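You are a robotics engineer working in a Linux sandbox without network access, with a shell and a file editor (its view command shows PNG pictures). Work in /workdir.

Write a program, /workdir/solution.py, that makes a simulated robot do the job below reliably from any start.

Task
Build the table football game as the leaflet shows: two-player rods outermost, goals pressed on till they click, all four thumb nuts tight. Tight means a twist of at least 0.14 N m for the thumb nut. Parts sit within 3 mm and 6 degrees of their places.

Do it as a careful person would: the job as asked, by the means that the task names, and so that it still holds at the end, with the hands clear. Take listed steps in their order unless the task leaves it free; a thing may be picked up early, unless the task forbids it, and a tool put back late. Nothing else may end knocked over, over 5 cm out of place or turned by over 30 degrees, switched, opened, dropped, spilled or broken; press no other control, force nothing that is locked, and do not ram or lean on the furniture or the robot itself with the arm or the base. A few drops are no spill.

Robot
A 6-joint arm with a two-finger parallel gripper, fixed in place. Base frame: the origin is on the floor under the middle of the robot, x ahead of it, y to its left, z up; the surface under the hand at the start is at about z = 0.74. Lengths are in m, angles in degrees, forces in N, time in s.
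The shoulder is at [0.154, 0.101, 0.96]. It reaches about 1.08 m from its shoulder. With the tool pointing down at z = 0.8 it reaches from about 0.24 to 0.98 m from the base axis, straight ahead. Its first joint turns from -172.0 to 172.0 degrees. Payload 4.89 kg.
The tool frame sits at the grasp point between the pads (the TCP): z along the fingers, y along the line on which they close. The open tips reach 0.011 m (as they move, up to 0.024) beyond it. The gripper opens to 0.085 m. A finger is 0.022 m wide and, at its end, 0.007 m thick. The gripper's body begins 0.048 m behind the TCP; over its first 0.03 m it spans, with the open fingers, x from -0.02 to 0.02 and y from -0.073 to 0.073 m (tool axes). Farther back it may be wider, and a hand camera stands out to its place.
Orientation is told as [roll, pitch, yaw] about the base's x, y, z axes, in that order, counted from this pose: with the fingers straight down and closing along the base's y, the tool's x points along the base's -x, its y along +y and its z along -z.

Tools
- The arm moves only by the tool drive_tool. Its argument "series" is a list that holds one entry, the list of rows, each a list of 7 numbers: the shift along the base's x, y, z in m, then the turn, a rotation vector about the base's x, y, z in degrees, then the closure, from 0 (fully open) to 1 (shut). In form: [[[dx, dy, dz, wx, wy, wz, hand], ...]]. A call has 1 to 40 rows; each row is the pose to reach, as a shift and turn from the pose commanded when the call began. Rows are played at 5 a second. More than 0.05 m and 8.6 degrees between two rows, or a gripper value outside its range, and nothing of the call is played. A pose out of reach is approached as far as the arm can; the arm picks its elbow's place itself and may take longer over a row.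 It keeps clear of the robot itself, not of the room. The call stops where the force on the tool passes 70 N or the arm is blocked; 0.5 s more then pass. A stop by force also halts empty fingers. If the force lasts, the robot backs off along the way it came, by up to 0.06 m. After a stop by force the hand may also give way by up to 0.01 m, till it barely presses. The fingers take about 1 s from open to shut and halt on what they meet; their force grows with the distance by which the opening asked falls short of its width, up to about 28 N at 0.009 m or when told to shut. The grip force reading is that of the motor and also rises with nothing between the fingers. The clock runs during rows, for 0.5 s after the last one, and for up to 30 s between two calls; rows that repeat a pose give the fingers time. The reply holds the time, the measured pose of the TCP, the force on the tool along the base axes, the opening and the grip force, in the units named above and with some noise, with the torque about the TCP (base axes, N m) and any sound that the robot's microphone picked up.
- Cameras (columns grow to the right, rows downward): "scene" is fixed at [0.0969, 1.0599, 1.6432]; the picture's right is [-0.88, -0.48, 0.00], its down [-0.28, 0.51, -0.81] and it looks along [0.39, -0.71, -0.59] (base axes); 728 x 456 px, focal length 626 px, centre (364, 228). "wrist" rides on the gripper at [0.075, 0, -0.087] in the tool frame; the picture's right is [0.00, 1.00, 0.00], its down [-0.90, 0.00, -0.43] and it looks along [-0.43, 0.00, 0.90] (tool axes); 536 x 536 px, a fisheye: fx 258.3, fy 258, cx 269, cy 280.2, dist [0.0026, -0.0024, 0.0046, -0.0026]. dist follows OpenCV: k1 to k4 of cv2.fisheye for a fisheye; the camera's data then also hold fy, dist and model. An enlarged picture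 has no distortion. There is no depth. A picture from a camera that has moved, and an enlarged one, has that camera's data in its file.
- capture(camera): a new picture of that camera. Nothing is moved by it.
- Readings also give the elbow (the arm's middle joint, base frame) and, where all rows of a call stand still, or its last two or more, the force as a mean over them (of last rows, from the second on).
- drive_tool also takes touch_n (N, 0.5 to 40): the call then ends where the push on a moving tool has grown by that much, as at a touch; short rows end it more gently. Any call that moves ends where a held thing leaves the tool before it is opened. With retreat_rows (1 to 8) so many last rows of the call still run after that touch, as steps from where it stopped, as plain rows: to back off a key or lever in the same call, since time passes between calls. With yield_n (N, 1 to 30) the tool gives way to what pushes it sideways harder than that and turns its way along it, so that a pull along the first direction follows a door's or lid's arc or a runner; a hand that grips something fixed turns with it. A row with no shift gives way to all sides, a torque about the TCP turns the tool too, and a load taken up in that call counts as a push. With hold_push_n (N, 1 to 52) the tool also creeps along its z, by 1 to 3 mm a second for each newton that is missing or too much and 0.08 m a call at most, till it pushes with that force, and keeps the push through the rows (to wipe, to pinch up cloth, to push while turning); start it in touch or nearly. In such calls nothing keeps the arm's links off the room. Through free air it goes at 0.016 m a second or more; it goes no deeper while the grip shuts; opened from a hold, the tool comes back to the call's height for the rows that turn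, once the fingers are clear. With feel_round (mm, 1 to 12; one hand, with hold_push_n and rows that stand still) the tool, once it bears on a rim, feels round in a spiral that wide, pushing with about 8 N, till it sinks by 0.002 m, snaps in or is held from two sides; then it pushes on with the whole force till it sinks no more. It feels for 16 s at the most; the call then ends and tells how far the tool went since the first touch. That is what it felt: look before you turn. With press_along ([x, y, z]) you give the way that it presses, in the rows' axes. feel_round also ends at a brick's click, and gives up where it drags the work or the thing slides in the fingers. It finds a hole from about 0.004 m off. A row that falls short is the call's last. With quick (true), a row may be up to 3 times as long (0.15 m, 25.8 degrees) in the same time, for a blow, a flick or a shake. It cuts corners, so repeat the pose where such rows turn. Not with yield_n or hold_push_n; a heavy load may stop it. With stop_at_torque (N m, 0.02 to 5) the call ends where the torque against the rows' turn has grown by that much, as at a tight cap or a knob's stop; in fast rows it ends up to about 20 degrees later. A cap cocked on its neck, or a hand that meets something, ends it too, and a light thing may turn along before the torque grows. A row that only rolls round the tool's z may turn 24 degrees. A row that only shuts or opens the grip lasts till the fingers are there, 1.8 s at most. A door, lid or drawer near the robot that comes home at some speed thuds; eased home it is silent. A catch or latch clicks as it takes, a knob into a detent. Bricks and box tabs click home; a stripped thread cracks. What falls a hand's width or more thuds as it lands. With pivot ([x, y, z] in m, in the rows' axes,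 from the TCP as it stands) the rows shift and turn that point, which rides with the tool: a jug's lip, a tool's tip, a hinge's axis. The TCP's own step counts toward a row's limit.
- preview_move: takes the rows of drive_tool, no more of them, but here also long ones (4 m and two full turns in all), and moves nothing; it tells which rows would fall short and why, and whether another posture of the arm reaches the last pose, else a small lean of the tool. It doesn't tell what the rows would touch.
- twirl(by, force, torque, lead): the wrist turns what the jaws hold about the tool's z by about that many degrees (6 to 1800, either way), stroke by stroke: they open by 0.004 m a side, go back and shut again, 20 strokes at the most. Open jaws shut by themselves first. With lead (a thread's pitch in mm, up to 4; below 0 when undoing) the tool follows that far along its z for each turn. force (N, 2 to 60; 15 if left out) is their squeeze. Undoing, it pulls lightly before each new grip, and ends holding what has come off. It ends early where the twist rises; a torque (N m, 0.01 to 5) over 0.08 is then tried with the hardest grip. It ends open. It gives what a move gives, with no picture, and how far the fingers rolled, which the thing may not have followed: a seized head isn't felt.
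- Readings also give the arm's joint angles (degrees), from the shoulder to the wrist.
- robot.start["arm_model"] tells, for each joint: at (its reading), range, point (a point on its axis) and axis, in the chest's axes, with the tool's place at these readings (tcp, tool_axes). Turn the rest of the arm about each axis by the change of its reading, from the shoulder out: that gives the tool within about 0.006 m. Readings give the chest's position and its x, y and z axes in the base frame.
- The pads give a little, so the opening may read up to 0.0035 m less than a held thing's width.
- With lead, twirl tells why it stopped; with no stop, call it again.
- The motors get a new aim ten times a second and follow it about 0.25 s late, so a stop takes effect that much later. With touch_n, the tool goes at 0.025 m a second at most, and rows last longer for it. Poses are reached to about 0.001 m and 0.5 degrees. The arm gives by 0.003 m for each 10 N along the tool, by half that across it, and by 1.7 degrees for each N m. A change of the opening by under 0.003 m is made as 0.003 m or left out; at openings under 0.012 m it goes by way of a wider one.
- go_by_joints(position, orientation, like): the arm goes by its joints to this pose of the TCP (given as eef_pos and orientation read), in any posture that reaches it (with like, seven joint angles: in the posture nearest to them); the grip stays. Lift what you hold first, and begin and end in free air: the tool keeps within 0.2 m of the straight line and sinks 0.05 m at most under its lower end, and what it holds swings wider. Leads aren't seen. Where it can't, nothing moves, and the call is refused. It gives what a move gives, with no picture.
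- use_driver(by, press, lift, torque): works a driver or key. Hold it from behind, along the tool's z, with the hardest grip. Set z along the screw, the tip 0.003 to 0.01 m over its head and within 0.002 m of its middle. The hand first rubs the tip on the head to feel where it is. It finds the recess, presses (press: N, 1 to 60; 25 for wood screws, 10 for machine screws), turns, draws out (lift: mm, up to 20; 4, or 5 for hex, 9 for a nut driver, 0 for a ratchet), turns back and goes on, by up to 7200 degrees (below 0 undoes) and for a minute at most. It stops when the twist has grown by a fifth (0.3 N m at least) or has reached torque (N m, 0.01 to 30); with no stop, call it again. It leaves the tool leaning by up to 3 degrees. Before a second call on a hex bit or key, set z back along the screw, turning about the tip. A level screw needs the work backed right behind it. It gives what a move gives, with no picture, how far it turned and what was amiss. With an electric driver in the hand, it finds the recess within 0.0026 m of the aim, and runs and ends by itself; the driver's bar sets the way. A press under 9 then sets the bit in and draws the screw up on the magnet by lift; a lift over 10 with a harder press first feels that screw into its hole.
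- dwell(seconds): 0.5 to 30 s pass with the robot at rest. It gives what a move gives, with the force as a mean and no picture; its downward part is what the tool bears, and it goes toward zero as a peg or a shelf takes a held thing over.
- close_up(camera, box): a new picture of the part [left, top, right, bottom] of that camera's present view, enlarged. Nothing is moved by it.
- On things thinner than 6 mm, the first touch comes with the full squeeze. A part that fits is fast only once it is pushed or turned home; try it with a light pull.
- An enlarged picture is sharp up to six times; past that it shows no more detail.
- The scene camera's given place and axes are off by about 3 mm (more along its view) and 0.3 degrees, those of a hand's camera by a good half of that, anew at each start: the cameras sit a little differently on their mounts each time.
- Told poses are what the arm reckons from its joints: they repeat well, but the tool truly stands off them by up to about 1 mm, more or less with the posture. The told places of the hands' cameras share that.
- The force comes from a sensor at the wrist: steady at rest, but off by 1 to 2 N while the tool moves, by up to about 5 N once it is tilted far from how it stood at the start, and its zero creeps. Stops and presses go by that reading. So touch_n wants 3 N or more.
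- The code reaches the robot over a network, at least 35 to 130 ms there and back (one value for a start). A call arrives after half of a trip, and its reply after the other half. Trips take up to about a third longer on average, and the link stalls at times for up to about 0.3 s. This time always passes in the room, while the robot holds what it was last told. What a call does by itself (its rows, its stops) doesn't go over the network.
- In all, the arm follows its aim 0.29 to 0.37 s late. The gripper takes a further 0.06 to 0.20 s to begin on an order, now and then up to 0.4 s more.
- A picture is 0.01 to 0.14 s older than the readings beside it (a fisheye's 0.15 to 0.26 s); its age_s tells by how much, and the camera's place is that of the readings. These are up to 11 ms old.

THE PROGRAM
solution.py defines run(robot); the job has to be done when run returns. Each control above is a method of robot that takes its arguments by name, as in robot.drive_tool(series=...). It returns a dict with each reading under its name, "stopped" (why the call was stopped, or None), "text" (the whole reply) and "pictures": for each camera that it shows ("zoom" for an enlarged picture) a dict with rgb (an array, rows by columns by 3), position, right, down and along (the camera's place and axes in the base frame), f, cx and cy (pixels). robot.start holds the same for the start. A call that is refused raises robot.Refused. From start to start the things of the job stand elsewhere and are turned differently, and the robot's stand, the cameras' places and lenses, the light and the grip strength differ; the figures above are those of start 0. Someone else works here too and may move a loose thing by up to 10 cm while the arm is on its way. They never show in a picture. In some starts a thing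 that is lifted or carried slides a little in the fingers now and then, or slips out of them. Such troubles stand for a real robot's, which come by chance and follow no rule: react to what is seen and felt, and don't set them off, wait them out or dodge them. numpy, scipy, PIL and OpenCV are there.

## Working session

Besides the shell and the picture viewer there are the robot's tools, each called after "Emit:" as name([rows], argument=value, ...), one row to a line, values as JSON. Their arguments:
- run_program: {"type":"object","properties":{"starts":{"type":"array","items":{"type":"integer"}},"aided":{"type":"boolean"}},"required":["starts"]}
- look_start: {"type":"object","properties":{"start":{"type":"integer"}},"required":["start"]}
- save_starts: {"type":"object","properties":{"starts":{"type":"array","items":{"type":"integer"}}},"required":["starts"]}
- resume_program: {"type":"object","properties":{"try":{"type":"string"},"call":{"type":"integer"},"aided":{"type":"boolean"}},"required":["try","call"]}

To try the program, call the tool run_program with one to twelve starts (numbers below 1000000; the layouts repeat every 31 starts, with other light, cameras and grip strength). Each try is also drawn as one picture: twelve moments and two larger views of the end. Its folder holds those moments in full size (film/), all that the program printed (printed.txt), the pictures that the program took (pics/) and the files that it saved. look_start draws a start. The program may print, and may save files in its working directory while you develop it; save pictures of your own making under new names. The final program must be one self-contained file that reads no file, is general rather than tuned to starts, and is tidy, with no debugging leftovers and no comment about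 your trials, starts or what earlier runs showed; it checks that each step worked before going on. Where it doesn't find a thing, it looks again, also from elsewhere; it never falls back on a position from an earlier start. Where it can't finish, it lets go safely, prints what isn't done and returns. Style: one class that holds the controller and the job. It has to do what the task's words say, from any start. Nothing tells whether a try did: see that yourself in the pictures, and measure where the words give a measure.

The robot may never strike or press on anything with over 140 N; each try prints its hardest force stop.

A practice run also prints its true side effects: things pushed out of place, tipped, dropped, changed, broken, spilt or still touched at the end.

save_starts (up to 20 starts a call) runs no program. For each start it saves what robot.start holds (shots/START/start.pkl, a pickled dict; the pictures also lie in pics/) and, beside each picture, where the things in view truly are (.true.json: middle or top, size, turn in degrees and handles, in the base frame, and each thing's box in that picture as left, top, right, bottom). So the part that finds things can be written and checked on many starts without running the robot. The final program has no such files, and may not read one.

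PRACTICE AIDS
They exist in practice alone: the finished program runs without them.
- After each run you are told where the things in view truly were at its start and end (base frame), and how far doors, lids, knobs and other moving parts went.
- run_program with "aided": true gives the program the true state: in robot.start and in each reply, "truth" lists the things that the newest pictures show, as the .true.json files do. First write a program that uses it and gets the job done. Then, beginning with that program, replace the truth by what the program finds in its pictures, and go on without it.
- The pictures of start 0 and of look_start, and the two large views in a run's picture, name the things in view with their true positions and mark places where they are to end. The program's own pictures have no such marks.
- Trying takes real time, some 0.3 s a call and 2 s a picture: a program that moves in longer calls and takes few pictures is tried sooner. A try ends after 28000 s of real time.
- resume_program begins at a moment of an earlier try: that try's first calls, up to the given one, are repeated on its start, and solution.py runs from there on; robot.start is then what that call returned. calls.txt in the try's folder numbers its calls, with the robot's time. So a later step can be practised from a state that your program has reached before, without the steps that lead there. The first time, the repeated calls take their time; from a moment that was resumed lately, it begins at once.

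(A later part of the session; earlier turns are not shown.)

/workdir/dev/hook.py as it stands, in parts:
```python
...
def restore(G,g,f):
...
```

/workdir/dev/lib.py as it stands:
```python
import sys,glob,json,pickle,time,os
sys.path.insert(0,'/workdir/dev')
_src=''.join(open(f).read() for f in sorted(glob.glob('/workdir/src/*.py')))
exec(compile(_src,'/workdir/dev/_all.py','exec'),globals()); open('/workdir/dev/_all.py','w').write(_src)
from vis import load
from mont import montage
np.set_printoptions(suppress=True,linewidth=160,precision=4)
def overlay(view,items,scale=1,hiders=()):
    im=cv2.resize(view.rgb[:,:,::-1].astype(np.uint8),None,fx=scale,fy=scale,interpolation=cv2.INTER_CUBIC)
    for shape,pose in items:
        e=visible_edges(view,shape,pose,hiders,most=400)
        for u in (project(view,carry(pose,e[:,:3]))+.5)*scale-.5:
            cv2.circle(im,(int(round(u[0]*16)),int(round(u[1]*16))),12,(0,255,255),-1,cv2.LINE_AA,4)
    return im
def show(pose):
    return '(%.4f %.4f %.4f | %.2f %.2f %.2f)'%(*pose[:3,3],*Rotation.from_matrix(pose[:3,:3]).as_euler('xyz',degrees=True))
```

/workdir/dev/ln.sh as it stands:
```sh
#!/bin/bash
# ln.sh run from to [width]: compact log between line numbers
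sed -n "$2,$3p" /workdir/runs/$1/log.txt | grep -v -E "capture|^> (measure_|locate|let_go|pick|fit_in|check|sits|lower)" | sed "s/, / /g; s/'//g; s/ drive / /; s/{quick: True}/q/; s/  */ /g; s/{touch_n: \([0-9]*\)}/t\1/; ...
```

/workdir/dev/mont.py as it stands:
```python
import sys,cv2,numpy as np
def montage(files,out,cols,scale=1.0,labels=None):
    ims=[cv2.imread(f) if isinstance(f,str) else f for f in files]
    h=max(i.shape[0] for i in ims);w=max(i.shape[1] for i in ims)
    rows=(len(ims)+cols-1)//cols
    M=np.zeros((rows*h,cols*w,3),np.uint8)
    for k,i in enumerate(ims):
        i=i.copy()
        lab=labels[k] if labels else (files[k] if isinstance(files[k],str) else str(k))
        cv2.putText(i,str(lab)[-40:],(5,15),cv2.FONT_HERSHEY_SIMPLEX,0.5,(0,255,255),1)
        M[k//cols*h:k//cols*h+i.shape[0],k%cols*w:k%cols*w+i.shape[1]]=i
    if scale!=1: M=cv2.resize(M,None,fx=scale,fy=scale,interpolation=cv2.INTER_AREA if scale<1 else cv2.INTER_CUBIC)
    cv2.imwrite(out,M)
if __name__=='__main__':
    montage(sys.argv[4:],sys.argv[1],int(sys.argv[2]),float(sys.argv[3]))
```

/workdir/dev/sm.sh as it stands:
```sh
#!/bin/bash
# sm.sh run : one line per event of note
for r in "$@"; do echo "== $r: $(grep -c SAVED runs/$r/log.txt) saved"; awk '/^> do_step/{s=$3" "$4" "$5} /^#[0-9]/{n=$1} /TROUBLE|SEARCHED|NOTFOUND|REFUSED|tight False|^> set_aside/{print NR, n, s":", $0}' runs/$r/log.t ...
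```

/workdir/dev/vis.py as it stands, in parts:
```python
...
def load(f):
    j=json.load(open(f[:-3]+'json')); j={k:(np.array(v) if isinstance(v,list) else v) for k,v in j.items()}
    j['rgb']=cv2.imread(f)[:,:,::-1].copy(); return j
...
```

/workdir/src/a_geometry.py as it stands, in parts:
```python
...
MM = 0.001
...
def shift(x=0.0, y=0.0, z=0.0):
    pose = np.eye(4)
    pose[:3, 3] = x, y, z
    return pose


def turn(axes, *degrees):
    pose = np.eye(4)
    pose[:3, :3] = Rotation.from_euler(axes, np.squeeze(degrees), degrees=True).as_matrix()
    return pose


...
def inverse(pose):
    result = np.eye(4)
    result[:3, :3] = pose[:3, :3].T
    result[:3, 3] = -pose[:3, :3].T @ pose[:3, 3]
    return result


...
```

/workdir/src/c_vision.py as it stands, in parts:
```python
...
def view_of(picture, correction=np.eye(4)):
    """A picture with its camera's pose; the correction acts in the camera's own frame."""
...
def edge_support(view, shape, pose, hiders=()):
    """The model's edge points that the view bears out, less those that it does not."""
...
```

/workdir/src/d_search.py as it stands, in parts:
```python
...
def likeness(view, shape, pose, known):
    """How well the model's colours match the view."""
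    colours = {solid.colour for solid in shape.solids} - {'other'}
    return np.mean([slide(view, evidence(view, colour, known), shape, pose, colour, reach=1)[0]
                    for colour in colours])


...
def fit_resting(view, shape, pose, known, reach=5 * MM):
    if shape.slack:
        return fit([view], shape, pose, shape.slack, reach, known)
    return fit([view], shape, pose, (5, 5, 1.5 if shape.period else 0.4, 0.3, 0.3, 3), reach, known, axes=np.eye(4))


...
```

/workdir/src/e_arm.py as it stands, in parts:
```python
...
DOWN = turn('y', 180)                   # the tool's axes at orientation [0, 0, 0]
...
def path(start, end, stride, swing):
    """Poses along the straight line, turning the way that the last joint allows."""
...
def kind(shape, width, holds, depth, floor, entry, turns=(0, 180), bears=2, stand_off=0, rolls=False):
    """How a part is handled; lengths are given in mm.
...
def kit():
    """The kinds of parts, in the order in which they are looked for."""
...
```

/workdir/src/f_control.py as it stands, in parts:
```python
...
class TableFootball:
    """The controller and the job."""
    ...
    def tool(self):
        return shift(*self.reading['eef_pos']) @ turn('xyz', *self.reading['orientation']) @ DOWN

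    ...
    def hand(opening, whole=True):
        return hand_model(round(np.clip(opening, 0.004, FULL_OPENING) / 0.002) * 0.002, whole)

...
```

```bash
cd /workdir; cp solution.py dev/sol_017.py; for s in 3 4 5 6 7 8 9 11; do grep -E "preclose" runs/017_start$s/log.txt | awk '{printf "%s/%s ", $(NF-2),$NF}' | cut -c1-230; echo; done; dev/sm.sh 017_start3 017_start8 017_start7 | cut -c1-120; for s in 5 9 11; do dev/sm.sh 017_start$s | head -5; done; dev/sm.sh 017_start6 | head -5
```

```text
0.98/325 0.92/479 0.05/94 0.87/94 0.96/312 0.94/311 0.89/348 0.92/278 0.86/392 0.85/365 0.86/395 0.85/368 0.89/334 0.95/344 0.86/94 0.84/94 0.93/94 0.86/94 0.86/94 0.89/94 0.90/321 0.90/344 0.86/36 0.79/34 

0.90/321 0.95/327 0.96/299 0.95/298 0.87/343 0.82/340 0.80/403 0.74/363 0.74/315 0.78/365 0.91/331 0.95/327 0.82/94 0.79/94 0.87/68 0.88/94 0.76/94 0.94/344 0.88/344 0.92/36 1.00/36 

0.89/329 0.97/329 0.83/94 0.99/302 0.95/302 0.96/277 0.95/274 0.83/419 0.82/363 0.86/396 0.86/365 0.87/333 0.93/329 0.87/92 0.93/94 0.04/94 0.86/94 0.00/1 0.00/0 0.00/5 0.00/6 0.00/5 0.00/3 0.00/3 0.00/5 0.00/5 0.00/8 0.00/5 0.00/

0.96/323 0.96/324 0.96/303 0.94/311 0.88/348 

0.96/329 0.78/201 0.93/300 0.94/304 0.91/304 

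0.82/327 0.84/327 0.98/328 0.96/325 0.92/302 0.94/347 0.97/277 0.82/405 0.74/397 0.82/397 0.83/399 0.90/342 0.96/338 0.90/94 0.78/94 0.85/94 0.87/95 0.85/94 0.85/352 0.87/321 0.89/36 0.94/34 

0.89/329 0.89/472 0.94/300 0.93/298 0.93/276 0.92/346 0.89/386 0.88/361 0.86/388 0.83/360 0.92/337 0.96/337 0.05/94 0.80/94 

0.96/319 0.87/333 0.90/94 0.93/298 0.95/302 0.95/277 0.85/344 0.79/356 0.84/329 0.87/389 0.82/365 0.93/336 0.98/344 0.82/94 0.00/0 0.00/0 0.00/0 0.00/0 0.00/0 0.00/0 0.00/0 0.00/0 0.00/0 0.00/0 0.00/0 0.00/0 

== 017_start3: 21 saved
150 #61 end wall : TROUBLE it is no longer between the fingers
169 #69 end wall : > set_aside
673 #318 thumb nut : > set_aside
746 #361 thumb nut : > set_aside
== 017_start8: 21 saved
73 #25 end wall : TROUBLE it has left the fingers
85 #30 end wall : SEARCHED (804.5 -162.1 740.4 | 0.04 -0.00 178.56) share 0.80 n 396
597 #276 thumb nut : tight False
612 #289 thumb nut : tight False
627 #302 thumb nut : tight False
642 #315 thumb nut : tight False
756 #389 thumb nut : tight False
771 #402 thumb nut : tight False
786 #415 thumb nut : tight False
813 #431 thumb nut : > set_aside
933 #497 blue score bar: TROUBLE it has slid in the fingers
== 017_start7: 3 saved
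158 #64 side wall : TROUBLE it has left the fingers
170 #69 side wall : SEARCHED (670.6 -608.9 741.9 | 0.01 0.07 169.90) share 0.78 n 312
233 #102 side wall : TROUBLE it does not go in
241 #105 side wall : TROUBLE it has slid in the fingers
288 #130 side wall : TROUBLE it does not go in
292 #131 side wall : > set_aside
341 #157 side wall : TROUBLE it does not go in
366 #168 side wall : TROUBLE it does not go in
391 #179 side wall : TROUBLE it does not go in
395 #180 side wall : > set_aside
405 #188 side wall : TROUBLE it met nothing at its seat
409 #189 side wall : > set_aside
419 #197 side wall : TROUBLE it met nothing at its seat
423 #198 side wall : > set_aside
433 #206 side wall : TROUBLE it met nothing at its seat
437 #207 side wall : > set_aside
447 #215 side wall : TROUBLE it met nothing at its seat
448 #215 side wall : > set_aside
458 #223 side wall : TROUBLE it met nothing at its seat
459 #223 side wall : > set_aside
469 #231 side wall : TROUBLE it met nothing at its seat
470 #231 side wall : > set_aside
480 #239 side wall : TROUBLE it met nothing at its seat
== 017_start5: 16 saved
150 #61 end wall : > set_aside
647 #303 thumb nut : TROUBLE it is no longer between the fingers
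714 #342 thumb nut : NOTFOUND (849.3 -142.1 740.1 | 0.04 -0.05 -5.00) share 0.97 n 35
724 #346 thumb nut : SEARCHED (849.9 -142.7 740.1 | 0.00 0.00 0.00) share 0.73 n 93
== 017_start9: 14 saved
538 #242 thumb nut : TROUBLE it is no longer between the fingers
548 #245 thumb nut : TROUBLE there is no way to hold it
610 #281 thumb nut : TROUBLE there is no way to hold it
620 #284 thumb nut : TROUBLE there is no way to hold it
== 017_start11: 14 saved
152 #63 end wall : > set_aside
246 #112 side wall : TROUBLE it does not go in
254 #115 side wall : TROUBLE it has slid in the fingers
644 #300 thumb nut : TROUBLE it is no longer between the fingers
== 017_start6: 6 saved
215 #93 side wall : TROUBLE it does not go in
223 #96 side wall : TROUBLE it has slid in the fingers
298 #129 blue goal : TROUBLE there is no way to hold it
308 #132 blue goal : TROUBLE there is no way to hold it
```

```bash
cd /workdir && dev/ln.sh 017_start8 60 86 170; echo ....;  dev/ln.sh 017_start7 146 172; echo ....; dev/ln.sh 017_start8 575 650 150 | grep -v "^>"
```

```text
#19 13 q [761.8 -140.8 947.5] [0.1 0.2 -50.9] F [0.1 0.1 -0.8] T [-0.01 0.01 0.01] w40.5 
#20 10 q [796.4 -161.3 876.5] [-0.2 0.2 -92.9] F [0.46 -0.14 -0.45] T [-0.01 0.02 0.01] w40.5 
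 view 10
 found (797.7 -161.6 740.5 | 0.18 0.04 177.27) share 0.83 n 443
#22 15 t7 [797.4 -161.1 791.4] [0.2 -0.2 -92.9] F [0.6 0.0 -0.5] T [0.01 0.08 0.02] w40.5 
 view 11
 preclose (798.1 -161.9 740.8 | 0.17 0.08 177.22) share 0.82 n 327
#24 2 [797.4 -161.1 791.5] [0.2 -0.2 -92.9] F [0.53 0.26 -0.2] T [0.0 0.05 0.02] w22.1 g28 
#25 18 q [797.3 -161.2 902.5] [0.4 -0.2 -92.9] F [0.2 0.1 -0.7] T [0.0 0.02 0.01] w0.0 g19 STOP 5: the held thing left the tool; the commanded pose is 
TROUBLE it has left the fingers
> recover
#26 6 [797.2 -160.7 932.6] [0.2 -0.2 -92.9] F [0.6 0.1 -1.0] T [0.0 0.08 -0.01] w0.0 g20 
> search_for 
#27 11 q [833.3 -178.4 960.3] [0.3 -0.2 -24.5] F [-0.11 0.32 -0.55] T [-0.07 -0.03 0.0] w85.1 
 view 12
#29 7 q [840.7 -178.6 933.5] [0.3 -0.2 -24.5] F [0.59 -0.1 -0.61] T [0.0 0.02 0.01] w85.1 
 view 13
 found (804.5 -162.1 740.4 | 0.04 -0.00 178.56) share 0.80 n 396
 SEARCHED (804.5 -162.1 740.4 | 0.04 -0.00 178.56) share 0.80 n 396
> do_step end wall
....
#59 11 q [671.0 -607.8 878.3] [0.0 0.0 169.8] F [0.36 0.07 0.42] T [-0.15 0.14 -0.01] w26.0 
 view 19
 found (670.0 -608.1 747.9 | 0.10 -0.08 169.78) share 0.94 n 506
#61 15 t7 [670.3 -608.4 794.3] [0.0 0.0 169.8] F [-0.7 0.1 0.9] T [-0.01 -0.09 0.01] w26.0 
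 view 20
 preclose (669.9 -608.6 748.1 | 0.04 -0.24 169.76) share 0.93 n 300
#63 2 [670.3 -608.4 794.3] [0.0 0.0 169.8] F [-0.69 -0.04 1.07] T [-0.03 -0.1 0.0] w8.1 
#64 18 q [670.7 -608.4 879.1] [0.1 0.0 169.8] F [0.1 -0.5 -0.2] T [0.07 0.02 -0.02] w0.0 g34 STOP 5: the held thing left the tool; the commanded pose is 
TROUBLE it has left the fingers
> recover
#65 6 [670.4 -608.2 908.9] [0.0 0.0 169.8] F [0.8 0.7 -0.1] T [-0.11 0.11 -0.01] w0.0 g34 
> search_for 
#66 16 q [671.6 -621.0 960.6] [-0.2 0.0 -56.9] F [0.17 0.77 0.57] T [-0.12 0.04 -0.01] w84.8 
 view 21
#68 7 q [671.5 -621.2 950.9] [-0.2 0.0 -56.9] F [1.12 0.33 1.31] T [-0.06 0.18 0.0] w84.8 
 view 22
 found (670.6 -608.9 741.9 | 0.01 0.07 169.90) share 0.78 n 312
 SEARCHED (670.6 -608.9 741.9 | 0.01 0.07 169.90) share 0.78 n 312
> do_step side wall
....
#257 3 [752.2 -205.0 852.1] [0.2 -0.1 167.6] F [0.26 0.95 -3.53] T [-0.12 0.03 -0.01] w19.1 g28 
#258 1 [752.2 -205.0 852.1] [0.2 -0.1 167.6] F [0.1 0.8 -3.4] T [-0.1 0.02 -0.01] w19.1 g27 
#259 2 [752.5 -205.1 852.6] [0.2 -0.1 167.6] F [0.3 1.03 -1.2] T [-0.15 0.03 0.0] w29.7 
#260 1 [750.6 -203.9 853.1] [0.2 -0.1 167.6] F [0.8 0.7 -1.1] T [-0.09 0.12 0.01] w29.7 
#261 twirl {by: 1800 force: 15 torque: 0.25 lead: 1.0} [751.6 -205.0 850.6] [-0.3 -0.6 176.8] F [0.29 1.17 -0.98] T [-0.17 0.03 0.01] w29.7 fingers ro
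#262 1 [751.1 -204.3 851.8] [-0.1 0.2 176.8] F [0.1 1.1 -1.1] T [-0.14 0.0 -0.01] w29.7 
#263 twirl {by: 1800 force: 15 torque: 0.25 lead: 1.0} [751.3 -205.0 848.0] [-0.1 -0.3 176.8] F [0.7 1.09 -0.89] T [-0.14 0.08 0.0] w29.7 fingers roll
#264 1 [750.7 -204.3 848.6] [-0.1 0.4 176.8] F [0.3 0.9 -0.9] T [-0.11 0.06 0.0] w29.7 
#265 twirl {by: 1800 force: 15 torque: 0.25 lead: 1.0} [751.2 -204.8 847.8] [-0.1 -0.4 -73.2] F [0.59 0.65 -0.82] T [-0.08 0.04 0.0] w29.9 STOP the tw
#266 2 [751.2 -204.8 847.8] [-0.1 -0.4 -73.1] F [0.61 0.57 -0.61] T [-0.06 0.05 0.09] w19.6 g28 
#267 3 [751.2 -204.8 847.8] [-0.1 -0.4 -74.0] F [0.33 0.58 -0.71] T [-0.13 0.02 0.25] w19.6 g28 
#268 3 [751.2 -204.7 847.8] [-0.1 -0.4 -75.0] F [0.37 0.78 -0.66] T [-0.13 -0.05 0.23] w20.0 g27 
#269 3 [751.2 -204.7 847.8] [-0.1 -0.4 -76.2] F [0.43 0.79 -0.78] T [-0.09 0.17 0.24] w20.0 g27 
#270 3 [751.2 -204.7 847.8] [-0.1 -0.4 -76.8] F [0.52 0.57 -0.5] T [-0.09 -0.04 0.21] w20.0 g28 
#271 3 [751.2 -204.7 847.8] [-0.1 -0.4 -78.1] F [0.28 0.65 -0.59] T [-0.08 0.15 0.23] w20.0 g27 
#272 3 [751.2 -204.7 847.8] [-0.1 -0.4 -78.8] F [0.12 0.72 -0.51] T [-0.08 0.07 0.25] w20.0 g28 
#273 3 [751.2 -204.6 847.8] [-0.1 -0.4 -80.0] F [0.0 0.77 -0.6] T [-0.06 -0.1 0.18] w20.5 g28 
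#274 3 [751.2 -204.6 847.8] [-0.1 -0.4 -81.1] F [0.1 0.73 -0.63] T [-0.07 -0.01 0.22] w20.5 g28 
#275 2 [751.2 -204.6 847.7] [-0.1 -0.4 -81.6] F [0.21 0.77 -0.83] T [-0.07 0.02 0.0] w30.4 
#276 2 [751.2 -204.6 847.7] [-0.1 -0.4 -73.5] F [0.4 0.6 -0.7] T [-0.1 0.05 0.0] w30.4 
 tight False
#277 1 [750.8 -203.7 847.7] [0.2 0.2 -73.5] F [0.5 0.6 -0.4] T [-0.07 0.07 0.0] w30.4 
#278 twirl {by: 1800 force: 15 torque: 0.25 lead: 1.0} [750.9 -203.6 847.7] [0.2 0.2 -74.8] F [0.07 0.51 -0.92] T [-0.06 0.0 0.01] w29.7 STOP the twis
#279 2 [750.9 -203.6 847.7] [0.2 0.3 -74.7] F [0.07 0.46 -0.73] T [-0.08 -0.05 0.07] w19.6 g27 
#280 3 [750.9 -203.5 847.7] [0.1 0.2 -75.6] F [0.16 0.57 -0.65] T [-0.15 -0.09 0.25] w19.6 g28 
#281 3 [750.9 -203.5 847.7] [0.1 0.3 -76.7] F [0.31 0.65 -0.51] T [-0.07 0.06 0.24] w20.0 g28 
#282 3 [751.0 -203.5 847.7] [0.1 0.2 -77.6] F [0.42 0.59 -0.57] T [-0.04 0.18 0.26] w20.0 g28 
#283 3 [751.0 -203.4 847.7] [0.1 0.3 -78.6] F [0.38 0.59 -0.68] T [-0.05 0.14 0.24] w20.0 g28 
#284 3 [751.0 -203.4 847.7] [0.1 0.2 -79.8] F [0.23 0.59 -0.67] T [-0.06 0.11 0.21] w20.0 g29 
#285 3 [751.0 -203.4 847.7] [0.1 0.2 -80.4] F [0.44 0.6 -0.47] T [-0.1 0.07 0.25] w20.0 g28 
#286 3 [751.0 -203.3 847.7] [0.1 0.2 -81.6] F [0.82 0.81 -0.39] T [-0.04 0.19 0.19] w20.5 g28 
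#287 3 [751.1 -203.3 847.7] [0.1 0.2 -82.8] F [0.54 0.91 -0.41] T [-0.12 0.11 0.22] w20.5 g28 
#288 2 [751.1 -203.3 847.7] [0.1 0.2 -82.9] F [0.48 0.85 -0.62] T [-0.09 0.03 0.0] w30.4 
#289 2 [751.1 -203.2 847.7] [0.1 0.3 -75.0] F [0.2 0.7 -0.7] T [-0.09 0.01 0.01] w30.4 
 tight False
#290 1 [750.8 -204.8 847.9] [0.1 0.3 -75.1] F [0.3 1.0 -0.6] T [-0.14 0.02 0.0] w30.4 
#291 twirl {by: 1800 force: 15 torque: 0.25 lead: 1.0} [751.2 -205.3 848.0] [-0.2 0.0 -77.8] F [0.09 0.89 -0.95] T [-0.12 0.0 0.0] w29.9 STOP the twis
#292 2 [751.2 -205.3 848.0] [-0.2 0.0 -77.6] F [0.09 0.89 -0.76] T [-0.13 -0.08 0.1] w19.6 g28 
#293 3 [751.2 -205.2 848.0] [-0.2 0.0 -78.1] F [0.14 0.79 -0.41] T [-0.15 -0.09 0.25] w19.6 g27 
#294 3 [751.2 -205.2 848.0] [-0.2 0.0 -79.3] F [0.12 0.96 -0.64] T [-0.13 0.11 0.29] w20.0 g28 
#295 3 [751.2 -205.2 848.0] [-0.2 0.0 -80.4] F [0.4 0.64 -0.63] T [-0.1 -0.01 0.24] w20.0 g28 
#296 3 [751.2 -205.2 848.0] [-0.2 0.0 -81.1] F [0.44 0.63 -0.7] T [-0.04 0.21 0.22] w20.0 g28 
#297 3 [751.2 -205.2 848.0] [-0.2 0.0 -82.2] F [0.49 0.83 -0.96] T [-0.12 0.08 0.22] w20.0 g28 
#298 3 [751.2 -205.1 848.0] [-0.2 0.0 -83.5] F [0.37 1.04 -0.94] T [-0.2 -0.05 0.2] w20.5 g28 
#299 3 [751.2 -205.1 848.0] [-0.2 0.0 -84.1] F [0.35 0.94 -0.9] T [-0.11 0.01 0.22] w20.5 g28 
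#300 3 [751.2 -205.1 847.9] [-0.2 0.0 -85.4] F [0.18 0.81 -0.88] T [-0.05 0.16 0.19] w20.5 g28 
#301 2 [751.2 -205.1 847.9] [-0.2 0.0 -85.9] F [0.19 0.81 -1.17] T [-0.08 0.05 0.01] w30.4 
#302 1 [751.1 -205.1 847.9] [-0.2 0.0 -77.9] F [0.4 0.9 -1.1] T [-0.11 0.06 0.0] w30.4 
 tight False
#303 1 [750.4 -204.1 847.9] [-0.2 0.0 -77.9] F [0.1 0.5 -1.1] T [-0.07 0.01 -0.01] w30.4 
#304 twirl {by: 1800 force: 15 torque: 0.25 lead: 1.0} [750.7 -203.9 847.8] [-0.1 0.0 -81.1] F [0.32 0.63 -1.01] T [-0.08 0.03 0.0] w29.9 STOP the twi
#305 2 [750.6 -203.9 847.9] [-0.1 0.0 -80.9] F [0.32 0.64 -0.83] T [-0.07 0.08 0.11] w20.0 g28 
#306 3 [750.7 -203.9 847.9] [-0.1 0.0 -81.5] F [0.2 0.61 -0.57] T [-0.17 0.04 0.24] w20.0 g28 
#307 3 [750.7 -203.9 847.9] [-0.1 0.0 -82.6] F [0.42 0.76 -0.59] T [-0.05 0.11 0.22] w20.0 g28 
#308 3 [750.7 -203.9 847.9] [-0.1 0.0 -83.3] F [0.54 0.54 -0.61] T [-0.13 -0.01 0.2] w20.0 g28 
#309 3 [750.7 -203.8 847.8] [-0.1 0.0 -84.5] F [0.37 0.7 -0.68] T [-0.15 -0.03 0.21] w20.5 g28 
#310 3 [750.7 -203.8 847.8] [-0.1 0.0 -85.7] F [0.26 0.67 -0.76] T [-0.09 0.02 0.22] w20.5 g28 
#311 3 [750.7 -203.8 847.8] [-0.1 0.0 -86.4] F [0.04 0.7 -0.72] T [-0.13 -0.11 0.19] w20.5 g28 
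#312 3 [750.8 -203.7 847.8] [-0.1 0.0 -87.6] F [0.24 0.83 -0.87] T [-0.15 -0.09 0.17] w20.5 g28 
#313 3 [750.8 -203.7 847.8] [-0.1 0.0 -88.5] F [0.39 0.86 -0.65] T [-0.13 0.02 0.21] w20.5 g28 
#314 2 [750.8 -203.7 847.8] [-0.1 0.0 -89.0] F [0.45 0.88 -0.84] T [-0.1 0.05 0.0] w30.4 
#315 1 [750.8 -203.7 847.8] [-0.1 0.0 -80.8] F [0.4 0.6 -0.7] T [-0.08 0.03 -0.01] w30.4 
 tight False
#316 1 [750.8 -203.7 847.8] [-0.1 0.0 -80.9] F [0.3 0.5 -0.9] T [-0.06 0.02 0.0] w30.4 
#317 twirl {by: 1800 force: 15 torque: 0.25 lead: 1.0} [749.9 -204.3 847.6] [0.0 0.1 -37.0] F [0.39 0.57 -0.99] T [-0.07 0.06 0.01] w29.9 STOP the twi
#318 2 [749.9 -204.3 847.7] [0.0 0.1 -36.8] F [0.42 0.55 -0.84] T [-0.01 0.01 0.09] w20.0 g28 
#319 3 [749.9 -204.3 847.6] [0.0 0.1 -37.9] F [0.5 0.67 -0.67] T [-0.16 0.05 0.32] w20.0 g28 
#320 2 [749.9 -204.3 847.6] [0.0 0.1 -38.2] F [0.53 0.78 -0.76] T [-0.09 0.07 0.0] w29.9 
#321 1 [749.9 -204.3 847.7] [0.0 0.1 -37.2] F [0.5 1.0 -0.8] T [-0.14 0.06 0.0] w29.9 
 tight True
```

```bash
cd /workdir && dev/ln.sh 017_start6 180 232 150 | grep -v "^>"; echo ....;  dev/ln.sh 017_start11 212 258 150 | grep -E "held|board|found|preclose|TROUBLE|STOP|bears"; echo ...; dev/ln.sh 017_start9 528 548; echo ...; dev/ln.sh 017_start11 632 644; dev/ln.sh 017_start5 712 740; dev/ln.sh 017_start6 292 298
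```

```text
 found (595.4 -484.4 748.1 | -0.17 0.10 0.08) share 0.96 n 518
#74 15 t7 [595.4 -484.3 794.2] [0.3 -0.1 180.0] F [-0.5 -0.1 -0.1] T [0.03 -0.07 0.03] w26.3 
 view 23
 preclose (595.6 -484.2 748.2 | -0.16 0.31 0.10) share 0.94 n 311
#76 2 [595.4 -484.2 794.0] [0.2 -0.1 180.0] F [-0.47 0.15 0.06] T [0.05 -0.07 0.06] w7.9 g29 
#77 19 q [575.6 -60.6 880.9] [-0.3 -0.1 -90.1] F [-0.15 -0.06 -0.62] T [-0.03 -0.05 0.02] w7.9 g29 
 view 24
 held (0.5 0.9 48.0 | -179.91 2.43 0.11) share 0.91 n 279 slid 0.4 0.9 2.1 | 0.1 2.4 0.1
 board (663.7 -60.7 760.1 | 0.02 0.02 -89.96) share 1.00 n 289
#79 9 t7 [575.0 -59.3 858.8] [0.3 -2.4 -89.8] F [-0.15 -0.1 -0.58] T [0.05 -0.02 0.02] w7.9 g28 
#80 4 [575.0 -59.1 856.6] [0.3 -2.4 -89.7] F [-0.16 -0.11 -0.4] T [0.05 -0.06 0.02] w7.9 g29 
#81 4 [575.0 -59.3 854.5] [0.3 -2.4 -89.7] F [-0.22 -0.1 -0.58] T [0.03 -0.04 0.02] w7.9 g29 
#82 4 [575.0 -59.3 852.3] [0.3 -2.4 -89.7] F [-0.52 -0.02 -0.5] T [0.01 -0.08 0.03] w7.9 g29 
#83 10 t5 [574.9 -59.2 830.5] [0.4 -2.8 -89.7] F [-0.3 0.2 0.6] T [-0.02 -0.08 0.02] w7.9 g28 STOP 10
#84 18 [574.4 -59.3 830.1] [0.4 -2.5 -89.7] F [-0.05 0.0 -0.47] T [-0.01 -0.03 -0.02] w7.9 g29 
#85 9 t5 [574.4 -59.3 830.0] [0.4 -2.5 -89.7] F [0.0 0.3 0.5] T [-0.02 -0.04 -0.01] w7.9 g28 STOP 3
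#86 18 [574.7 -59.8 830.1] [0.2 -2.5 -89.7] F [-0.61 -0.19 0.21] T [0.16 -0.05 0.04] w7.9 g29 
#87 9 t5 [574.7 -59.7 830.0] [0.2 -2.5 -89.7] F [-0.4 0.2 0.7] T [0.04 -0.08 0.0] w7.9 g28 STOP 3
#88 18 [574.7 -59.7 830.0] [0.2 -2.4 -89.9] F [-0.27 -0.26 -0.67] T [0.03 -0.03 0.01] w7.9 g29 
#89 8 t5 [574.7 -59.7 830.0] [0.2 -2.4 -89.9] F [0.0 -0.2 0.1] T [0.05 -0.03 -0.02] w7.9 g29 STOP 3
#90 18 [574.8 -59.3 830.2] [0.1 -2.5 -89.7] F [-0.47 0.24 -0.43] T [0.04 -0.04 0.05] w7.9 g29 
#91 9 t5 [574.8 -59.4 830.0] [0.1 -2.4 -89.7] F [0.1 0.1 0.4] T [0.1 0.02 0.01] w7.9 g29 STOP 3
#92 18 [574.6 -59.3 830.4] [0.1 -2.7 -89.9] F [-0.18 -0.2 -0.18] T [0.08 -0.02 -0.02] w7.9 g29 
#93 9 t5 [574.7 -59.3 830.4] [0.1 -2.7 -89.9] F [0.0 0.3 0.1] T [0.0 -0.01 -0.01] w7.9 g28 STOP 3
TROUBLE it does not go in
#94 6 [574.8 -59.5 860.6] [-0.1 -2.3 -89.9] F [-0.1 -0.2 -0.9] T [0.03 -0.01 -0.01] w7.9 g29 
#95 10 q [574.4 -59.4 883.6] [0.1 -2.4 -89.9] F [-0.16 0.28 -0.32] T [-0.04 -0.06 0.01] w7.9 g29 
 view 25
TROUBLE it has slid in the fingers
 held (-4.9 1.0 44.5 | -179.86 -8.36 0.02) share 0.85 n 272 slid -5.4 0.1 -3.5 | 0.1 -10.8 -0.1
#97 6 [574.4 -59.3 913.9] [0.1 -2.4 -89.9] F [0.0 -0.3 -1.0] T [0.06 0.0 -0.02] w7.9 g29 
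#98 9 q [575.2 -62.3 879.8] [0.2 8.3 -89.9] F [0.32 0.13 -0.82] T [-0.01 -0.01 0.02] w7.9 g29 
 view 26
 held (-5.0 0.6 44.2 | -179.78 -8.47 -0.06) share 0.92 n 277 slid -0.1 -0.3 -0.3 | 0.1 -0.1 -0.1
....
 preclose (626.8 -631.8 747.8 | 0.13 -0.36 168.71) share 0.95 n 302
 held (1.1 0.3 44.7 | 179.85 -1.13 -179.85) share 0.80 n 249 slid 0.9 0.3 -1.7 | 0.1 1.1 0.2
 board (712.9 -211.4 759.7 | 0.02 -0.00 -89.96) share 1.00 n 290
#102 10 t5 [624.2 -210.0 830.0] [0.5 -1.7 -89.9] F [0.6 -0.3 0.6] T [0.08 0.02 0.01] w7.9 g31 STOP 10
#104 10 t5 [624.2 -210.2 829.8] [0.4 -1.7 -90.2] F [0.5 0.1 0.1] T [0.0 -0.01 0.04] w7.9 g30 STOP 3
#106 10 t5 [624.2 -210.8 829.0] [0.3 -1.6 -90.2] F [0.3 -0.4 -1.8] T [-0.1 -0.06 0.02] w7.9 g31 STOP 3
#108 10 t5 [624.6 -211.3 829.2] [0.3 -1.2 -90.3] F [0.2 0.2 0.6] T [-0.07 0.05 0.04] w7.9 g31 STOP 3
#110 10 t5 [624.0 -211.3 829.0] [0.3 -1.0 -90.2] F [0.5 -0.1 0.4] T [0.1 0.02 0.03] w7.9 g30 STOP 3
#112 10 t5 [624.7 -211.6 829.3] [0.4 -1.1 -90.2] F [0.3 -0.3 0.3] T [0.13 -0.02 0.01] w7.9 g30 STOP 3
TROUBLE it does not go in
TROUBLE it has slid in the fingers
 held (-4.5 0.5 45.3 | 179.87 9.19 -179.91) share 0.90 n 272 slid -5.6 0.2 0.6 | 0.0 -10.3 -0.1
...
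#238 13 q [938.1 -88.6 852.4] [0.1 0.1 -74.8] F [0.76 0.59 0.51] T [-0.11 0.05 0.01] w38.3 
 view 56
 found (939.1 -90.0 740.1 | 0.00 0.00 0.00) share 0.79 n 94
#240 15 t7 [939.1 -90.5 767.2] [0.1 0.1 -74.8] F [0.7 0.6 1.1] T [-0.1 0.1 0.01] w38.3 
 view 57
 preclose (939.1 -89.3 740.1 | -0.00 0.00 -0.00) share 0.05 n 94
#242 3 [939.1 -90.5 851.9] [0.1 0.1 -74.8] F [0.8 0.4 0.2] T [-0.07 0.09 -0.02] w38.3 
TROUBLE it is no longer between the fingers
> recover
#243 6 [939.4 -90.6 882.9] [0.1 0.1 -74.8] F [0.4 0.2 0.1] T [-0.03 0.05 -0.02] w38.3 
> do_step thumb nut
#244 6 q [939.3 -90.1 852.2] [0.1 0.1 -74.8] F [0.91 0.62 0.62] T [-0.13 0.1 0.0] w38.3 
 view 58
 found (867.8 -153.2 740.2 | 0.00 0.00 0.00) share 0.92 n 76
TROUBLE there is no way to hold it
...
> do_step thumb nut
#296 9 q [881.9 -335.9 852.4] [0.0 -10.1 -45.1] F [-0.12 -0.01 -0.86] T [-0.03 -0.04 0.02] w37.6 
 view 63
 found (896.2 -349.1 740.3 | 0.00 0.00 0.00) share 0.82 n 95
#298 15 t7 [893.9 -346.4 768.7] [0.0 -10.0 -45.1] F [-0.3 0.3 -0.3] T [-0.04 -0.06 0.03] w37.6 
 view 64
 preclose (896.2 -349.1 740.3 | 0.00 0.00 0.00) share 0.00 n 0
#300 3 [883.0 -335.7 852.6] [0.0 -10.1 -45.1] F [-0.3 0.0 -0.6] T [0.0 -0.03 0.03] w37.6 
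TROUBLE it is no longer between the fingers
 view 70
 NOTFOUND (849.3 -142.1 740.1 | 0.04 -0.05 -5.00) share 0.97 n 35
> search_for 
#343 12 q [886.4 -156.9 960.1] [-0.1 0.0 -22.1] F [-0.2 0.4 -0.83] T [-0.07 -0.02 0.0] w38.4 
 view 71
#345 9 q [887.3 -157.6 885.9] [-0.1 0.0 -22.1] F [0.0 0.22 -1.14] T [-0.03 -0.04 0.02] w38.4 
 view 72
 found (849.9 -142.7 740.1 | 0.00 0.00 0.00) share 0.73 n 93
 SEARCHED (849.9 -142.7 740.1 | 0.00 0.00 0.00) share 0.73 n 93
#347 10 q [849.6 -142.6 852.2] [0.2 0.0 15.0] F [-0.14 0.37 -1.03] T [-0.05 0.0 0.02] w38.4 
 view 73
 found (849.9 -142.0 740.1 | 0.00 0.00 0.00) share 0.82 n 50
#349 15 t7 [849.8 -141.9 766.4] [0.2 0.0 15.0] F [-0.5 0.5 -0.7] T [-0.05 -0.07 0.01] w38.4 
 view 74
 preclose (849.9 -142.0 740.1 | 0.00 0.00 0.00) share 0.00 n 1
#351 3 [849.8 -142.0 852.1] [0.2 -0.1 15.0] F [-0.5 0.1 -1.1] T [0.0 -0.07 -0.01] w38.4 
TROUBLE it is no longer between the fingers
> recover
#352 6 [849.9 -141.8 882.1] [0.2 0.0 15.0] F [-0.5 0.5 -1.1] T [-0.07 -0.07 0.0] w38.4 
> do_step thumb nut
#353 6 q [849.8 -141.8 851.8] [0.2 0.0 15.0] F [-0.13 0.32 -1.07] T [-0.07 -0.06 0.02] w38.4 
#128 15 q [756.3 546.9 896.7] [0.1 0.2 26.5] F [-0.85 0.84 0.54] T [-0.08 -0.1 -0.01] w76.0 
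 view 31
 found (831.2 615.3 739.9 | 0.02 -0.18 -57.77) share 0.98 n 335
TROUBLE there is no way to hold it
```

```bash
cd /workdir && python - <<'EOF'
import cv2,numpy as np
L=[('6',24),('6',31),('9',58),('11',63),('5',73)]
ims=[cv2.imread('/workdir/runs/017_start%s/v%03d.jpg'%n)[20:760,40:820] for n in L]
import glob
f=sorted(glob.glob('/workdir/runs/017_start6/film/*'))
print(f)
ims.append(cv2.resize(cv2.imread(f[-2] if 'scene' in f[-2] else f[-1]),(780,740)))
cv2.imwrite('/workdir/dev/a.png',cv2.resize(np.vstack([np.hstack(ims[:3]),np.hstack(ims[3:])]),None,fx=0.7,fy=0.7,interpolation=cv2.INTER_AREA))
EOF
```

```text
['/workdir/runs/017_start6/film/00_0s.png', '/workdir/runs/017_start6/film/01_17s.png', '/workdir/runs/017_start6/film/02_67s.png', '/workdir/runs/017_start6/film/03_89s.png', '/workdir/runs/017_start6/film/04_109s.png', '/workdir/runs/017_start6/film/05_131s.png', '/workdir/runs/017_start6/film/06_161s.png', '/workdir/runs/017_start6/film/07_190s.png', '/workdir/runs/017_start6/film/08_225s.png', '/workdir/runs/017_start6/film/09_268s.png', '/workdir/runs/017_start6/film/10_317s.png', '/workdir/runs/017_start6/film/11_371s.png']
```

View /workdir/dev/a.png

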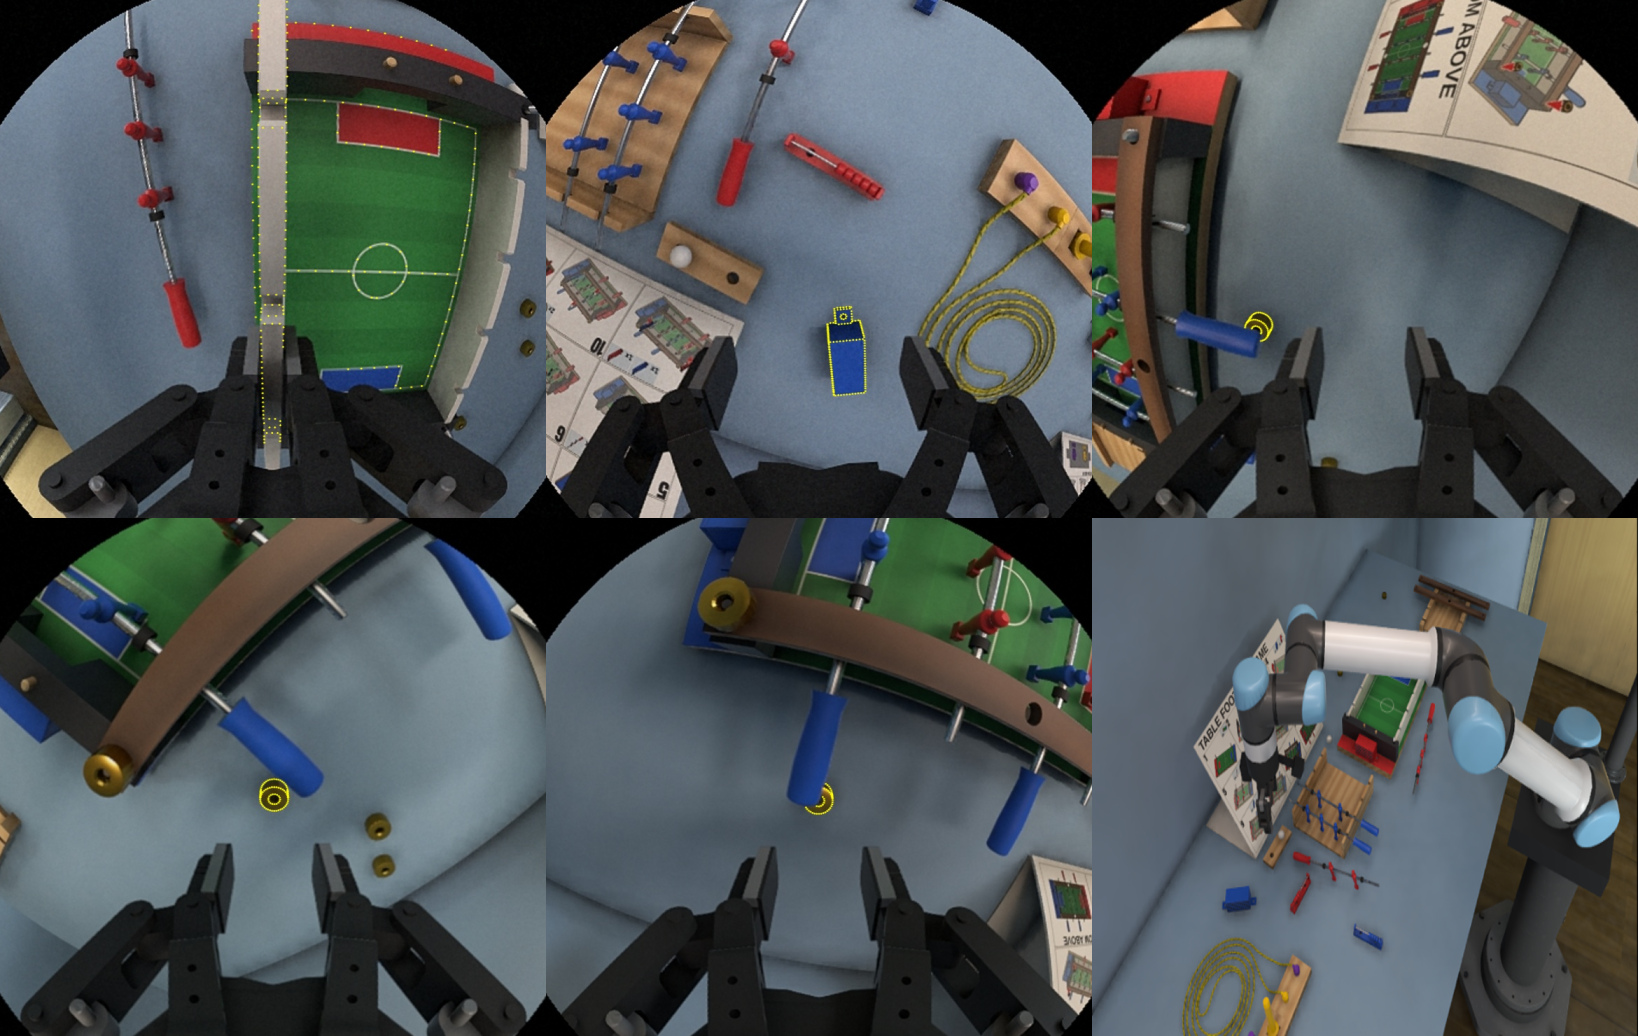

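```bash
cd /workdir && ls runs/017_start7/pics | head -4; cat > dev/rv.py <<'EOF'
"""Views and events of a finished run."""
from lib import *
import re,hook
def events(run):
    d='/workdir/runs/%s/'%run; st=sorted(glob.glob(d+'state*.pkl'),key=lambda f:int(re.findall(r'\d+',f)[-1]))
    corr=pickle.load(open(st[0],'rb'))['correction'] if st else np.eye(4)
    pics=sorted(f for f in glob.glob(d+'pics/*_wrist.png') if not os.path.basename(f).startswith('000'))
    out=[]; step=''; tool=None; n=0; state=None
    for l in open(d+'log.txt'):
        m=re.match(r'#\d+ t[\d.]+ .*?\[([-\d., ]+)\] \[([-\d., ]+)\] F.* w([\d.]+)',l)
        if m: tool=shift(*np.array(eval(m[1]))*MM)@turn('xyz',*eval(m[2]))@DOWN; w=float(m[3])*MM
        if l.startswith('> do_step'): step=l[10:].strip()
        if l.startswith('SAVED'): state=d+'state%s.pkl'%l.split()[1]
        if l.startswith('  view'): n=int(l.split()[1])
        m=re.match(r'\s+(found|NOTFOUND|preclose|held|off|board|SEARCHED) \(([-\d. ]+)\|([-\d. ]+)\)',l)
        if m and n:
            p=shift(*np.array(m[2].split(),float)*MM)@turn('xyz',*np.array(m[3].split(),float))
            out.append(Record(kind=m[1],pose=p,step=step,n=n,tool=tool,w=w,state=state,pic=pics[n-1] if n<=len(pics) else None,corr=corr,line=l.strip(),run=run))
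    return out
def view_at(e):
    j=json.load(open(e.pic[:-4]+'.json')); j['rgb']=cv2.imread(e.pic)[:,:,::-1]
    v=view_of(j,e.corr); v.hiders=[(TableFootball.hand(e.w,False),e.tool)]; return v
class Dummy:
    start={'eef_pos':[.4,0,1],'orientation':[0,0,0],'force':[0,0,0],'ft_torque':[0,0,0],'width':.085}
_g=[None]
def game(state):
    if _g[0] is None: _g[0]=TableFootball(Dummy())
    hook.restore(globals(),_g[0],state); return _g[0]
def rng(s): return range(s) if isinstance(s,int) else s
EOF
cat > dev/flip.py <<'EOF'
from rv import *
K=kit()
for run in sorted(os.path.basename(r) for r in glob.glob('/workdir/runs/01[57]_*')):
    s=''
    for e in events(run):
        if e.step=='end wall' and e.kind in('found','held','off','preclose') and e.pic:
            if e.kind=='off': continue
            v=view_at(e); sh=K['end wall'].shape; p=e.tool@e.pose if e.kind=='held' else e.pose
            m=shift(*sh.middle); tw=p@m@turn('z',180)@inverse(m)
            r=[edge_support(v,sh,fit_resting(v,sh,q,[],3*MM)[0]) for q in (p,tw)]
            s+=' %s%d:%.0f'%(e.kind[0],e.n,r[0]-r[1])
    print(run,s)
EOF
cd dev; python flip.py
```

```text
000_scene.json
000_scene.png
000_wrist.json
000_wrist.png
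015_start0  f10:110 h11:99 f13:227 h14:153 f16:126
015_start2  f10:129 h12:98 f14:120 h15:100 f17:-131
017_start11  f10:113 p11:103 h12:105 f14:97 p15:22 h16:29 f18:-157 p19:-99
017_start3  f10:91 p11:97 h12:97 f14:67 p15:59 h16:56 f18:90 p19:95 f20:113 f21:153 p22:42
017_start4  f10:74 p11:65 h12:95 f14:108 p15:89 h16:95
017_start5  f10:61 p11:63 h12:101 f14:130 p15:97 h16:98 f18:-182 p19:-179
017_start6  f10:117 p11:89 h12:101 f14:101 p15:100 h16:104
017_start7  f10:109 p11:95 h12:102 f14:62 f15:2 p16:-85 h17:-61
017_start8  f10:100 p11:90 f13:207 f14:88 p15:88 h16:95 f18:112 p19:92 h20:103
017_start9  f10:128 p11:98 h12:102 f14:43 p15:40 h16:35
```

```bash
cd /workdir/dev && cat > flip.py <<'EOF'
from rv import *
K=kit()
for run in sorted(os.path.basename(r) for r in glob.glob('/workdir/runs/01[57]_*')):
    s=''; last=''
    for e in events(run):
        if e.step in K and K[e.step].shape.twin and e.kind in('found','held','off','preclose') and e.pic:
            g=game(e.state); sh=K[e.step].shape
            if e.step=='end wall' and e.kind!='off': continue
            if e.kind=='off':
                seats=[g.pitch.pose@t.seat for t in g.steps if t.name==e.step]; p=min(seats,key=lambda q:np.linalg.norm(q[:3,3]-e.tool[:3,3]))
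            else: p=e.tool@e.pose if e.kind=='held' else e.pose
            v=view_at(e); m=shift(*sh.middle); tw=p@m@turn('z',180)@inverse(m)
            known=[(t.shape,t.pose) for t in g.things if t.name!=e.step]
            r=[edge_support(v,sh,fit_resting(v,sh,q,known,3*MM)[0],known) for q in (p,tw)]
            l=[likeness(v,sh,q,known) for q in (p,tw)]
            if e.step!=last: s+=' |'+e.step[:1]+e.step.split()[1][:1]; last=e.step
            s+=' %s%.0f/%.0f'%(e.kind[0],r[0]-r[1],(l[0]-l[1])*(len(sh.edges)+len(sh.rounds)))
    print(run,s)
print({k:len(K[k].shape.edges)+len(K[k].shape.rounds) for k in K if K[k].shape.twin})
EOF
python flip.py
```

```text
015_start0  |ew o120/-0 o78/-1 |rg f123/39 h64/32 o79/36 |bg f3/101 f-11/96 f58/81 f4/94 h79/136 o-0/62
015_start2  |ew o64/2 o116/4 |rg f-38/97 h30/155 o-0/56 |bg f135/-19 f132/-36 h81/24 o84/33
017_start11  |ew o123/2 o75/-4 |rg f121/27 p87/97 h66/-12 |bg f-22/96 p106/128 h54/192
017_start3  |ew o130/-2 o33/-4 |rg f6/99 p62/132 h120/156 |bg f99/8 p134/111 h63/32 |rs f111/-4 p93/-4 h104/0 o59/0 |bs f74/0 p119/2 h116/-0 o100/1
017_start4  |ew o74/2 o98/6 |rg f-16/94 p76/124 h-18/142 |bg f-48/85 p79/92 h33/181 |rs f126/0 p139/0 h87/3 o91/-1 |bs f84/2 p128/4 h108/0 o84/-0
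017_start5  |ew o60/16 o105/-0 |rg f120/85 p104/113 h54/15 |bg f129/19 p84/101 h132/43
017_start6  |ew o72/-2 o117/12 |rg f-32/96 p99/134 h54/182 |bg f60/1 f63/4 f72/-0 f73/2 f76/2 f40/1 f89/56 f41/1 f39/-3 f38/1 f78/55 f40/2 f65/0 f62/4
017_start7  |ew o114/9 o-62/-1
017_start8  |ew o73/7 o63/4 |rg f31/105 p128/130 h41/188 |bg f86/51 p136/100 h60/27 |rs f90/0 p78/4 h128/-1 o124/0 |bs f115/2 p83/-1 h104/1 h107/-0 o103/-0
017_start9  |ew o106/1 o44/3 |rg f128/18 p131/112 h57/-14 |bg f-41/93 p71/33 h102/190
{'red goal': 782, 'red score bar': 527, 'blue goal': 782, 'blue score bar': 527, 'end wall': 1256}
```

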